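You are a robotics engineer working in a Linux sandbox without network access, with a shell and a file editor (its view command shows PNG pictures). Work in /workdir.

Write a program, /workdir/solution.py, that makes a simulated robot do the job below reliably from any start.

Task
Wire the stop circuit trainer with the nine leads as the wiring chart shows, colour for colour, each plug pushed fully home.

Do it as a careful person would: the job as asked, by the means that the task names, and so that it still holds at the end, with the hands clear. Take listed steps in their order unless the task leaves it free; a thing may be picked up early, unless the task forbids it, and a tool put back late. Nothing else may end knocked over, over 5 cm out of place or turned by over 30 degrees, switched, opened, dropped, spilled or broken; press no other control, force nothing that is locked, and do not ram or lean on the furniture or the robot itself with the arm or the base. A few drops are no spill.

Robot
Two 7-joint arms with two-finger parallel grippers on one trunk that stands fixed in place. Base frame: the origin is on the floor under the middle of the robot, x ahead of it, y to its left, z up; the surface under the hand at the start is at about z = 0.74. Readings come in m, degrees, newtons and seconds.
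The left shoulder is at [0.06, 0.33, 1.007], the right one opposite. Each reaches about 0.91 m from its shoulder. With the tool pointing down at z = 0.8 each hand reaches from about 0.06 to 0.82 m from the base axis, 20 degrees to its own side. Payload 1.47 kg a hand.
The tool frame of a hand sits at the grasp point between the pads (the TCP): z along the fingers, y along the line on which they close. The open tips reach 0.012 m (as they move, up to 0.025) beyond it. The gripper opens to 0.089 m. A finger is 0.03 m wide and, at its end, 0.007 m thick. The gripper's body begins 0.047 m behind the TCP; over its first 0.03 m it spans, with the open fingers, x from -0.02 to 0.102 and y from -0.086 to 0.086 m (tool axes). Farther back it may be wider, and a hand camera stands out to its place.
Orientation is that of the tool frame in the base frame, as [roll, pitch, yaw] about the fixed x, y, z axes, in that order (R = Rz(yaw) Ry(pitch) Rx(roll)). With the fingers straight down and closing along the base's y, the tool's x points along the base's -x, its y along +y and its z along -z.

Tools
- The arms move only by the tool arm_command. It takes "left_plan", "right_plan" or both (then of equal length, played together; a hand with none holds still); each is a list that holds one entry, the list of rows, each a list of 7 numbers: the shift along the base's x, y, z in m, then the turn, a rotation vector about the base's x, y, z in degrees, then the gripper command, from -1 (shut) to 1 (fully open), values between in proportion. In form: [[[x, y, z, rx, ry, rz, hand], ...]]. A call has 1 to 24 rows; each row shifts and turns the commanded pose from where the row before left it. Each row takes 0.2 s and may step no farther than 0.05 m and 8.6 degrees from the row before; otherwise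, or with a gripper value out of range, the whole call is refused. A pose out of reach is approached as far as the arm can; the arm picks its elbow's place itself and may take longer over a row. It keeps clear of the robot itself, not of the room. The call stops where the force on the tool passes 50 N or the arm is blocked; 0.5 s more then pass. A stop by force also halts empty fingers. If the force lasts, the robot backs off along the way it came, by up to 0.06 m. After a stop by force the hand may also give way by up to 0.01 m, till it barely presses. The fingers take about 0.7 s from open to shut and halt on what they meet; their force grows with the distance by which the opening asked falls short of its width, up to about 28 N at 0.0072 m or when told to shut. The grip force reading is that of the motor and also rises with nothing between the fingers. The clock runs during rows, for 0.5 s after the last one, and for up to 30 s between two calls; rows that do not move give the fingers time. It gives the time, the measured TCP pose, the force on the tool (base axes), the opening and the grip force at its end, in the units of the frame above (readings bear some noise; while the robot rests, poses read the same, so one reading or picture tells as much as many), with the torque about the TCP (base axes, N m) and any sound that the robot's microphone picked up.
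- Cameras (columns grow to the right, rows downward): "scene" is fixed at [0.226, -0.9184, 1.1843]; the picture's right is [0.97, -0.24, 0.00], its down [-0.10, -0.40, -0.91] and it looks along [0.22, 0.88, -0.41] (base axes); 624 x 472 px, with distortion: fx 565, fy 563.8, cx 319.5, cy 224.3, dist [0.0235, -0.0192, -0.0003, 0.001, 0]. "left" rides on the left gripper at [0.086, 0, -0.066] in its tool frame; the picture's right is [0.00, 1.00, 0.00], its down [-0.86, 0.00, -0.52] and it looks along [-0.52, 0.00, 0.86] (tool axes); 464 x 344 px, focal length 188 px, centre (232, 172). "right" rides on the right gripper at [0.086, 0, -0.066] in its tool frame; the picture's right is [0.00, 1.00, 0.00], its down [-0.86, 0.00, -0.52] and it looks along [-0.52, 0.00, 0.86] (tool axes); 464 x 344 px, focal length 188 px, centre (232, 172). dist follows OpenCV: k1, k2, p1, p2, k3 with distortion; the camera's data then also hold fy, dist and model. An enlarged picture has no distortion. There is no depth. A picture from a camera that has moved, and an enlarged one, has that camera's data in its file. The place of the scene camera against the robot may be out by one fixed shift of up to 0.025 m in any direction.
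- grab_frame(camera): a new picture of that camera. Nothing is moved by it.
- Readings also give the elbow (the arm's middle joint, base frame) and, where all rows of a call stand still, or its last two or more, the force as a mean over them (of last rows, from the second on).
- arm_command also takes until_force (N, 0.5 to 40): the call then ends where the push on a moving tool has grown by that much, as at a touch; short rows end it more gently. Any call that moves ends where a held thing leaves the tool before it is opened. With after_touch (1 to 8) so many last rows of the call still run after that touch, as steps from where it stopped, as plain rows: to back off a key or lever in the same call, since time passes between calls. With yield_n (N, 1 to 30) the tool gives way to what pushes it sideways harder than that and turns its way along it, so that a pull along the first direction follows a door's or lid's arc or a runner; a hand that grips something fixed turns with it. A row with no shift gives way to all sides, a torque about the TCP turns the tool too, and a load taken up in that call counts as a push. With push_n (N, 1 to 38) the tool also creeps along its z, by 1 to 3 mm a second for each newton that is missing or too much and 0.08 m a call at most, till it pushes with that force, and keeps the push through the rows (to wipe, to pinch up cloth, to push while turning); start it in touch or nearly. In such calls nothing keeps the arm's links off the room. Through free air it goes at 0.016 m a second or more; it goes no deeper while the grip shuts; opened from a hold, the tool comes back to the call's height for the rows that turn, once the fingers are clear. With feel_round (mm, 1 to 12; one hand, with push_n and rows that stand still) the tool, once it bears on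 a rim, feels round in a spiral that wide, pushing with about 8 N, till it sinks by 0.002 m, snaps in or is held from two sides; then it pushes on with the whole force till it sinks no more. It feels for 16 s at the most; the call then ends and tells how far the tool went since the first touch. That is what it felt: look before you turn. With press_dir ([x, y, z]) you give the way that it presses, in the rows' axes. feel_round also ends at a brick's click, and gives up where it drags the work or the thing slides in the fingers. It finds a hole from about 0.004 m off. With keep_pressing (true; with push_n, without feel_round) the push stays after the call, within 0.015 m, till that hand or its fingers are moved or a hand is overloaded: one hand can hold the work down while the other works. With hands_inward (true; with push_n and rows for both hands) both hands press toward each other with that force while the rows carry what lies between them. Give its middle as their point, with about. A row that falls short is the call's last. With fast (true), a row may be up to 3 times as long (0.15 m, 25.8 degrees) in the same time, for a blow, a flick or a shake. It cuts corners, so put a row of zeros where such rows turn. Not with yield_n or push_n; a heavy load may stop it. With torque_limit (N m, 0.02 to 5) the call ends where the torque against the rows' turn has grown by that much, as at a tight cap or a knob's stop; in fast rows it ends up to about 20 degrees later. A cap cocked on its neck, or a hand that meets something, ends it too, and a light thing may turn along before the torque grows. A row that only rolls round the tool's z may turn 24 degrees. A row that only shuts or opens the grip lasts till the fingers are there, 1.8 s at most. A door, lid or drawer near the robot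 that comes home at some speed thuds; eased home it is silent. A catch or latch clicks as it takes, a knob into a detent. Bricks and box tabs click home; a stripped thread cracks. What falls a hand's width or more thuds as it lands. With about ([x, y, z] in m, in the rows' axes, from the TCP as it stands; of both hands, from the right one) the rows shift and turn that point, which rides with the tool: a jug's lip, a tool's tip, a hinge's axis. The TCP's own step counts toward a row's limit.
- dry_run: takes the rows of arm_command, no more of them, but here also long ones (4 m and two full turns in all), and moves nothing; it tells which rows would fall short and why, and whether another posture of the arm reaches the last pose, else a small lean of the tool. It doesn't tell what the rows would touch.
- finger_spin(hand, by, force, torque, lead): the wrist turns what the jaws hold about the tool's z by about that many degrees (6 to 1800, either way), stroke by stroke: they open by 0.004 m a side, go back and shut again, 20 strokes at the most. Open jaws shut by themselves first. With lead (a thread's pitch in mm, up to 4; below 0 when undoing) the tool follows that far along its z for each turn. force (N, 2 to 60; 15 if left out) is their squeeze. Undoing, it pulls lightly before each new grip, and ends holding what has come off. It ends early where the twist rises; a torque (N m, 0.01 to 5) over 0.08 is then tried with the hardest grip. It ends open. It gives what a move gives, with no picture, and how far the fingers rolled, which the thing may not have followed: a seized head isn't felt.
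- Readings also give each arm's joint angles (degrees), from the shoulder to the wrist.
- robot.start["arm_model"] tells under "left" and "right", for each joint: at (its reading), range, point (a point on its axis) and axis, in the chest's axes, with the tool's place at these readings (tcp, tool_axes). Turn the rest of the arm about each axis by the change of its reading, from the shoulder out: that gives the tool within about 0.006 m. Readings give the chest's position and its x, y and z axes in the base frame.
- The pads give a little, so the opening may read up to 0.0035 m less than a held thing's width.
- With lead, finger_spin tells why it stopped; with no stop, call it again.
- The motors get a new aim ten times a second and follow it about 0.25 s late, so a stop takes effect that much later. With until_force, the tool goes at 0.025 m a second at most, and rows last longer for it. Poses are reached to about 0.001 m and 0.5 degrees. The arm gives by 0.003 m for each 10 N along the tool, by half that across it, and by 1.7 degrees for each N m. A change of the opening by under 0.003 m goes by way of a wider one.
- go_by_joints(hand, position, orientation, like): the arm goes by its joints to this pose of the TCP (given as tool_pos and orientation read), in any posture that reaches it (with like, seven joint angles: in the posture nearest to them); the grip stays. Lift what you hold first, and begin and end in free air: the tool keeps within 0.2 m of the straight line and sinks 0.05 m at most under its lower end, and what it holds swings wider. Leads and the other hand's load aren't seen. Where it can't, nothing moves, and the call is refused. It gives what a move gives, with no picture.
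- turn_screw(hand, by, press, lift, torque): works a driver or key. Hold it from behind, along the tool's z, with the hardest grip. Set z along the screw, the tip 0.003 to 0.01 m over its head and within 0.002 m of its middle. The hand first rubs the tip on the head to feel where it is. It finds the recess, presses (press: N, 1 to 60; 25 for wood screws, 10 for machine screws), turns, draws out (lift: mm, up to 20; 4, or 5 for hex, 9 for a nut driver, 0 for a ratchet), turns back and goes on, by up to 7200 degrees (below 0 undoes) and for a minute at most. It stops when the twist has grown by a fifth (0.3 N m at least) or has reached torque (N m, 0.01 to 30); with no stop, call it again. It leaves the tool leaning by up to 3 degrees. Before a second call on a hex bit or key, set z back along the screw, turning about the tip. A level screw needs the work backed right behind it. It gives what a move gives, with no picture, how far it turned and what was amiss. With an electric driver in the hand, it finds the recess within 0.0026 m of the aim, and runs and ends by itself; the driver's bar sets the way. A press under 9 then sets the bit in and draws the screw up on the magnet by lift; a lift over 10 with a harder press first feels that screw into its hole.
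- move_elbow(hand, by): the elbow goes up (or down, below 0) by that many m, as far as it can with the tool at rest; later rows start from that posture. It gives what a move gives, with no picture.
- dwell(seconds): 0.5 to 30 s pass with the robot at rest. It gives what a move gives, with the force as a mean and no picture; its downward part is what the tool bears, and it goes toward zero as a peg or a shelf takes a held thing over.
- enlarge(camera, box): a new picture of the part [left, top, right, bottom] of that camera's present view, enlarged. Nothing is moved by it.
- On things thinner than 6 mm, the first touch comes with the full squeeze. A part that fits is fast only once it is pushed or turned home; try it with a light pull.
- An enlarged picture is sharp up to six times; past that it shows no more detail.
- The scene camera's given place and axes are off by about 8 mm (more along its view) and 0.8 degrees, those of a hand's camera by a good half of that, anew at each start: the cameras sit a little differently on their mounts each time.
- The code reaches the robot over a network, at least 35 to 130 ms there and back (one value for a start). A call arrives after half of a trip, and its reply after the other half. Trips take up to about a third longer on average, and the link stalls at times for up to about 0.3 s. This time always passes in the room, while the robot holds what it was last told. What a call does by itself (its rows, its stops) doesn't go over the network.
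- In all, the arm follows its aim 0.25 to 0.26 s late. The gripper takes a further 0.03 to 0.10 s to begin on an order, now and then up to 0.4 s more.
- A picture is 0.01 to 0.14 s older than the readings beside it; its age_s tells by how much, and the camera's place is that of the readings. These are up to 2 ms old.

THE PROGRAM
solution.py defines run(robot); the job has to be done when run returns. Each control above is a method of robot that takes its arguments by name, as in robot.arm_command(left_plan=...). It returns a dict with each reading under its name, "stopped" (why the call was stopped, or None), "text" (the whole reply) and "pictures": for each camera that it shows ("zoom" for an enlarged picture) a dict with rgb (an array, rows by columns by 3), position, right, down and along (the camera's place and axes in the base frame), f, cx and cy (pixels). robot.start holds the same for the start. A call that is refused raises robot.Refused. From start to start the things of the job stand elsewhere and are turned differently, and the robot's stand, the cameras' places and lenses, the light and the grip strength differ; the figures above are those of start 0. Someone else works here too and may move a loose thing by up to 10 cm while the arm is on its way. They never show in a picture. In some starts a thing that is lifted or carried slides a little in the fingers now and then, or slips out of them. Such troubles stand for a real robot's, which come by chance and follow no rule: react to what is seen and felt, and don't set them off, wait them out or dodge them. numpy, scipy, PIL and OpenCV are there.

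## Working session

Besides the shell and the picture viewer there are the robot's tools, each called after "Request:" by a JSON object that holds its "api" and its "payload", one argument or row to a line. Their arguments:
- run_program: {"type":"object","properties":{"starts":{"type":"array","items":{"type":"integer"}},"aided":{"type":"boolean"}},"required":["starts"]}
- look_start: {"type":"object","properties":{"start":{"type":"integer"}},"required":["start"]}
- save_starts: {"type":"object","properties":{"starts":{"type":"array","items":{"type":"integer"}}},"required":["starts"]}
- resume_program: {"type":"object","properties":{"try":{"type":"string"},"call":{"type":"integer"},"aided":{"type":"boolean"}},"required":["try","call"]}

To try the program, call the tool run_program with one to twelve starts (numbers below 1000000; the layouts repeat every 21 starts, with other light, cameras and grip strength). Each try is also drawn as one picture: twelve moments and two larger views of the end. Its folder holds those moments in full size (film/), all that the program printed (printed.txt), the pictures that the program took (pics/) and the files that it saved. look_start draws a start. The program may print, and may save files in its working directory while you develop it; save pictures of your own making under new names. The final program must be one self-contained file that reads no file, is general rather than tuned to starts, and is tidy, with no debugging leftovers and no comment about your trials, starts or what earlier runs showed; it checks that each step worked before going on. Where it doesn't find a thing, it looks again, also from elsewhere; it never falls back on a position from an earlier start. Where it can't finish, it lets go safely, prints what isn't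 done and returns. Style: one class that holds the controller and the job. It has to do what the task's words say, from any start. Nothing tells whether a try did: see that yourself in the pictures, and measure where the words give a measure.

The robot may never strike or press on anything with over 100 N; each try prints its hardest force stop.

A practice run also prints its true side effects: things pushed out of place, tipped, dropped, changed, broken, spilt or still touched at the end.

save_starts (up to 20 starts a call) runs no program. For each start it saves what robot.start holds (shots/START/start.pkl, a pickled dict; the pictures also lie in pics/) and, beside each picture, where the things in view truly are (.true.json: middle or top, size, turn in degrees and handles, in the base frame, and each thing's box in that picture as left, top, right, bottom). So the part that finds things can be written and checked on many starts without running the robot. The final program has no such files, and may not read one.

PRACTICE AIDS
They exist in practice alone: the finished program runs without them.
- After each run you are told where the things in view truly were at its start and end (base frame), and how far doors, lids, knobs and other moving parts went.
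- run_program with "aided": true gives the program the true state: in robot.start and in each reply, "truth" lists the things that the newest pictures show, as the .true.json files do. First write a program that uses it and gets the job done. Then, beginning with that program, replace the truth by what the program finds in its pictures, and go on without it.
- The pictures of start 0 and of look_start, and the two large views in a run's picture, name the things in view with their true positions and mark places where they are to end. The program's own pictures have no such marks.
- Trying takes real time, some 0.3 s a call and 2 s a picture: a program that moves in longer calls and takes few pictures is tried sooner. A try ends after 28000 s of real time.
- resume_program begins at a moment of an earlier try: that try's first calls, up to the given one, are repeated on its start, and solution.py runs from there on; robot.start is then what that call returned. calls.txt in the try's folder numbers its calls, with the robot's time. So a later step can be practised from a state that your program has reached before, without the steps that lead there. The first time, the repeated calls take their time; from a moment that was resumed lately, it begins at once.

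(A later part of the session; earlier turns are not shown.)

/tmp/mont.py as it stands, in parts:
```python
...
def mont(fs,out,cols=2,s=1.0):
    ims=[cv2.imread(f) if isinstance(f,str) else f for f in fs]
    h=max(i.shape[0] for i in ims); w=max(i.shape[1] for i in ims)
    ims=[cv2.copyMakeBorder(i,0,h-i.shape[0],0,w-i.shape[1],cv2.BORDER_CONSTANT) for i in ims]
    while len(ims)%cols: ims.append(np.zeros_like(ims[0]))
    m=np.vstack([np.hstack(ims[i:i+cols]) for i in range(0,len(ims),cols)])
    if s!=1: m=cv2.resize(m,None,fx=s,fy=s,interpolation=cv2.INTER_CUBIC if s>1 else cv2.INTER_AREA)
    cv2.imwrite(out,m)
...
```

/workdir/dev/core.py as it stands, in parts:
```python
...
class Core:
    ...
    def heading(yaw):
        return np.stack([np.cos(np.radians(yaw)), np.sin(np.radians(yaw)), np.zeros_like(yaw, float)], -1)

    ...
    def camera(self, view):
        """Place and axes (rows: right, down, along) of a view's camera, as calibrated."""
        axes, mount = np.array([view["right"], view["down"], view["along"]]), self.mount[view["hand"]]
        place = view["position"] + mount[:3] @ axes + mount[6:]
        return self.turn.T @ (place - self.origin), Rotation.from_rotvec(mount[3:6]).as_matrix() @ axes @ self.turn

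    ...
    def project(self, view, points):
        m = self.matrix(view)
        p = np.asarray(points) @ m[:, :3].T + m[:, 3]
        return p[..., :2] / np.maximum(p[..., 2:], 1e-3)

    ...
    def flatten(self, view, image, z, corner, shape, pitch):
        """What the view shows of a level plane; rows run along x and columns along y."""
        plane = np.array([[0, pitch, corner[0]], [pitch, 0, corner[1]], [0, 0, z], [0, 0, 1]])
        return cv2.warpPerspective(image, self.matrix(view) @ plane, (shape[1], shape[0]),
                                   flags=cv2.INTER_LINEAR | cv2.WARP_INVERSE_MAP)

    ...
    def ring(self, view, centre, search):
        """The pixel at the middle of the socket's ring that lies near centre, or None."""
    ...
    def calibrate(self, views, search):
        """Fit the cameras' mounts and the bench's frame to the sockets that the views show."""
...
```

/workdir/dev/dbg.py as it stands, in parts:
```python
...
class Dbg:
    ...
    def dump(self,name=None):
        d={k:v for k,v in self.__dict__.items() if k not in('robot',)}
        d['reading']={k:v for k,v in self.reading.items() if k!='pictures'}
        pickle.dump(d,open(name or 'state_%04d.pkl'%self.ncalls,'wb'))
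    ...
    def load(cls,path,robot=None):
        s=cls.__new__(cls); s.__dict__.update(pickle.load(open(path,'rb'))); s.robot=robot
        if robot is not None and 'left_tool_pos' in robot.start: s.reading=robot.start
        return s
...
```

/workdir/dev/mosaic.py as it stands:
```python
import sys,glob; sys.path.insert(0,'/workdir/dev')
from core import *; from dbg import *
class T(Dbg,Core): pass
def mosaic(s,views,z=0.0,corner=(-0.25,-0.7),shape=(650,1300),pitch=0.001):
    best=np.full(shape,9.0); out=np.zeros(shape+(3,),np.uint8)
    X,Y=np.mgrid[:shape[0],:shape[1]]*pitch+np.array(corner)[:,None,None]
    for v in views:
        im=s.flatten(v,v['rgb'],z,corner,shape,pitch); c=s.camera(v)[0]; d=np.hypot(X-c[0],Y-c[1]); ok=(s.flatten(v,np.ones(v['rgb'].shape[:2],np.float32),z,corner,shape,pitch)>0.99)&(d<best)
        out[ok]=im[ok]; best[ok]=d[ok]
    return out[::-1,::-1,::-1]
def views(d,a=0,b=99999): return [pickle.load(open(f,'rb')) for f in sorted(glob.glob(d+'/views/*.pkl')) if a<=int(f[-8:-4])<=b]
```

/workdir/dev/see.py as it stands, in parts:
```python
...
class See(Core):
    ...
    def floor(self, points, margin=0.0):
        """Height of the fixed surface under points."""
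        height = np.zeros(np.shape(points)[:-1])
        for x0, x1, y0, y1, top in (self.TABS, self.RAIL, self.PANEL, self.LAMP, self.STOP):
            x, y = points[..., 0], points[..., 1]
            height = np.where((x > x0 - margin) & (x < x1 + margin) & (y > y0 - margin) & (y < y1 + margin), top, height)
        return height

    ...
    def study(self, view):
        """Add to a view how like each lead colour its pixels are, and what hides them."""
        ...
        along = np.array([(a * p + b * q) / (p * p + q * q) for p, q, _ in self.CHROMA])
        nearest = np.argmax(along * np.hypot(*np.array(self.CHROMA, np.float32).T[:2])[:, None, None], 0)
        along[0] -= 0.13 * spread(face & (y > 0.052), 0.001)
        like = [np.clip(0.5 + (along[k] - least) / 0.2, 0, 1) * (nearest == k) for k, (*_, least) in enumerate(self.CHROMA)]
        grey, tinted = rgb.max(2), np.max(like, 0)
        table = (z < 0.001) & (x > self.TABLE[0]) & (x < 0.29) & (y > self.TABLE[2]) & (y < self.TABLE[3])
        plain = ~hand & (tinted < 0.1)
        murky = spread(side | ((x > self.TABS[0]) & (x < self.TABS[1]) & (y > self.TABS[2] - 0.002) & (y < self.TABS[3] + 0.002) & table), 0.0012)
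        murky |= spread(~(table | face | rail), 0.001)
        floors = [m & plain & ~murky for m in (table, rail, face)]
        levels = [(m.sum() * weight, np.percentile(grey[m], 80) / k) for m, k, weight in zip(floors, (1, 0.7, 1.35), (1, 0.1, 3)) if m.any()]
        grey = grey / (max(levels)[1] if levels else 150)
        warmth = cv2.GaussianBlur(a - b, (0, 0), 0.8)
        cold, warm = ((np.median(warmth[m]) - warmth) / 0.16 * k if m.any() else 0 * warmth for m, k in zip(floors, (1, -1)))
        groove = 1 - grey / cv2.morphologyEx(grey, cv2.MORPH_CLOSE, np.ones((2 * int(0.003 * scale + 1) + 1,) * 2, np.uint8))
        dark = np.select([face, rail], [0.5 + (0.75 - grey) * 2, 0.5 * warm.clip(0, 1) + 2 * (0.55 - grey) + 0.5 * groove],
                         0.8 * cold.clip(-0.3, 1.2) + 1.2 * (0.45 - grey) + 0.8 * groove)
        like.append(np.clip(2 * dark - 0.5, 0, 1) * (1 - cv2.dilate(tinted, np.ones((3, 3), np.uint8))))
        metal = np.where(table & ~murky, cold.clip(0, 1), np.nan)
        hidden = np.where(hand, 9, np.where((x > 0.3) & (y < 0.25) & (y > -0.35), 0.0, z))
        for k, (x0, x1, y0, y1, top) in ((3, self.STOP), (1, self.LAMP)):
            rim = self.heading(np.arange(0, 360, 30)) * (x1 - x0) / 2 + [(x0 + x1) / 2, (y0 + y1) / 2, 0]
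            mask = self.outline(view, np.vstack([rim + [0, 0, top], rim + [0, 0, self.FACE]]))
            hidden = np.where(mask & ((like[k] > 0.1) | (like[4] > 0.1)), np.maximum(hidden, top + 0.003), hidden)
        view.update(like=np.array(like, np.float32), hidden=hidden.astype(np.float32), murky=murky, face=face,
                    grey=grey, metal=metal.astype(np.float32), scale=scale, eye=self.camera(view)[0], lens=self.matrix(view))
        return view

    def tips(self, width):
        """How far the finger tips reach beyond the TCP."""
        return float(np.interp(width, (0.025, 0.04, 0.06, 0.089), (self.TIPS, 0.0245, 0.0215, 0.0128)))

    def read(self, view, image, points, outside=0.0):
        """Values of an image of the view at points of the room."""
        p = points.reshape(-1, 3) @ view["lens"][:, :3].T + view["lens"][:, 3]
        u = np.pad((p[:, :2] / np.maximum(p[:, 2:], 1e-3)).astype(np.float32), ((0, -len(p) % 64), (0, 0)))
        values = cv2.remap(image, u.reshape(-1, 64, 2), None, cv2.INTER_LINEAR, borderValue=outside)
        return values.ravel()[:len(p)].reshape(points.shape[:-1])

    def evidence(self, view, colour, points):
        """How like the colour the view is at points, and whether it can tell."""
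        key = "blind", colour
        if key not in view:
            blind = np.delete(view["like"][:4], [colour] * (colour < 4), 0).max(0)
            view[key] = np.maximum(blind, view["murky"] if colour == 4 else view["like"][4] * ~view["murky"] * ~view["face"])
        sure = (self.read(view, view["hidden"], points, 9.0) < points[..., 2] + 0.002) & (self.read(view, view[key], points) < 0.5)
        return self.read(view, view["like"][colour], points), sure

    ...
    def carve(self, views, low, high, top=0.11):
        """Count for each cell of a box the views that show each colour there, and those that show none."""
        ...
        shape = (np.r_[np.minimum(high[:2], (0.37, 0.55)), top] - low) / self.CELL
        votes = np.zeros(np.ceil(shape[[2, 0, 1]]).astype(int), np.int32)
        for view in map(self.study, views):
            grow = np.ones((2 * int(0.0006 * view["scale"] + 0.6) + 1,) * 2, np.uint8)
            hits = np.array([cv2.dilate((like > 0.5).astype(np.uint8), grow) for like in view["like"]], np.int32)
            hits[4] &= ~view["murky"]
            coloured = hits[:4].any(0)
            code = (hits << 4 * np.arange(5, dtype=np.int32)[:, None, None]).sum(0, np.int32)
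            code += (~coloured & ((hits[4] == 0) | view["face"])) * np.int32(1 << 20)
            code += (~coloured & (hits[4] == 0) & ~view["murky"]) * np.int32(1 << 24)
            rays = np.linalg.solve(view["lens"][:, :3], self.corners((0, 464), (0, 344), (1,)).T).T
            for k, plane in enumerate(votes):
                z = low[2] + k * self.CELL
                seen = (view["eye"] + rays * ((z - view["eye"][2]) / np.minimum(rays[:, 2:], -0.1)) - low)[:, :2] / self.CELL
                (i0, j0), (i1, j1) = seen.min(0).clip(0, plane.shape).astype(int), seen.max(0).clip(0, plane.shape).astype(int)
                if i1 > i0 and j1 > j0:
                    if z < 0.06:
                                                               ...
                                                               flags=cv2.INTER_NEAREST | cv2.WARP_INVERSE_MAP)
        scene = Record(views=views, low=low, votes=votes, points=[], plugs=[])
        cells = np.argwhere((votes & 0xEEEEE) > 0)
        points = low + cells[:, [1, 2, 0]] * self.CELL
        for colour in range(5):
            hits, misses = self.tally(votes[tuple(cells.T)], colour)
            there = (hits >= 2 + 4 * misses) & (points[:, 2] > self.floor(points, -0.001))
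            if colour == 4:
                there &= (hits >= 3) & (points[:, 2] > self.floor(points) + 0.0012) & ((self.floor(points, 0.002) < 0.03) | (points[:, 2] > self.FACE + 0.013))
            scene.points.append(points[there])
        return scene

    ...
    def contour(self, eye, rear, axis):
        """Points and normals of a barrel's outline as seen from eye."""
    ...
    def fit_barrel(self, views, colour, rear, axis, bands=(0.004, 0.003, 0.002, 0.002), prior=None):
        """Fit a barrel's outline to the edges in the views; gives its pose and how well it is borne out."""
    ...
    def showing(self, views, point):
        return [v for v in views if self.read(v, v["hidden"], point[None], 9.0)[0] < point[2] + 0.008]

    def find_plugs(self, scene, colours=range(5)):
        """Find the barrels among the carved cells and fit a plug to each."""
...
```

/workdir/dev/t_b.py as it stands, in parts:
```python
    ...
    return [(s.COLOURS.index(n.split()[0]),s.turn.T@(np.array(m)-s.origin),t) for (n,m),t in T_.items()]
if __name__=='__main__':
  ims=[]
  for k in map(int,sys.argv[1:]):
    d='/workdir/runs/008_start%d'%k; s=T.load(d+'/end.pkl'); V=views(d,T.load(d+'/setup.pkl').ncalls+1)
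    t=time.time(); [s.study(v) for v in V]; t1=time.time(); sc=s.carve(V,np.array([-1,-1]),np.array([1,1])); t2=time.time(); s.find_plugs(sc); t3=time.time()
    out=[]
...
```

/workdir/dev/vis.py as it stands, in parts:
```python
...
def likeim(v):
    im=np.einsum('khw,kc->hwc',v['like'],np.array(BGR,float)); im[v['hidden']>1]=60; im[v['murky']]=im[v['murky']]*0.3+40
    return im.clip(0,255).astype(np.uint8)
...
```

View /workdir/pics/a.png

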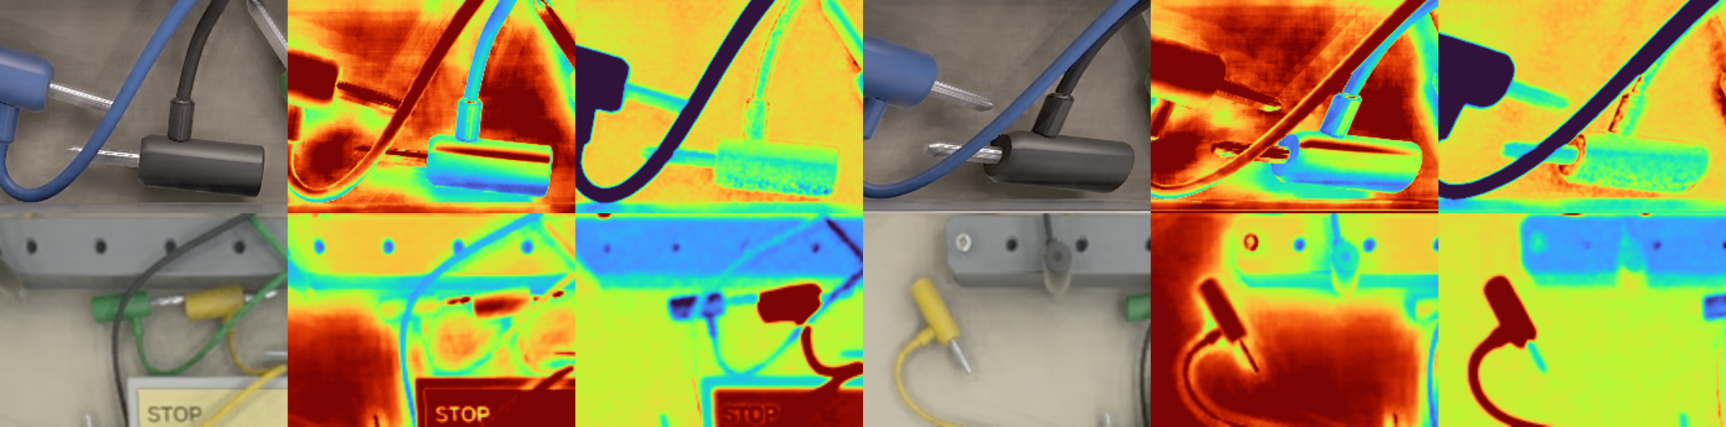

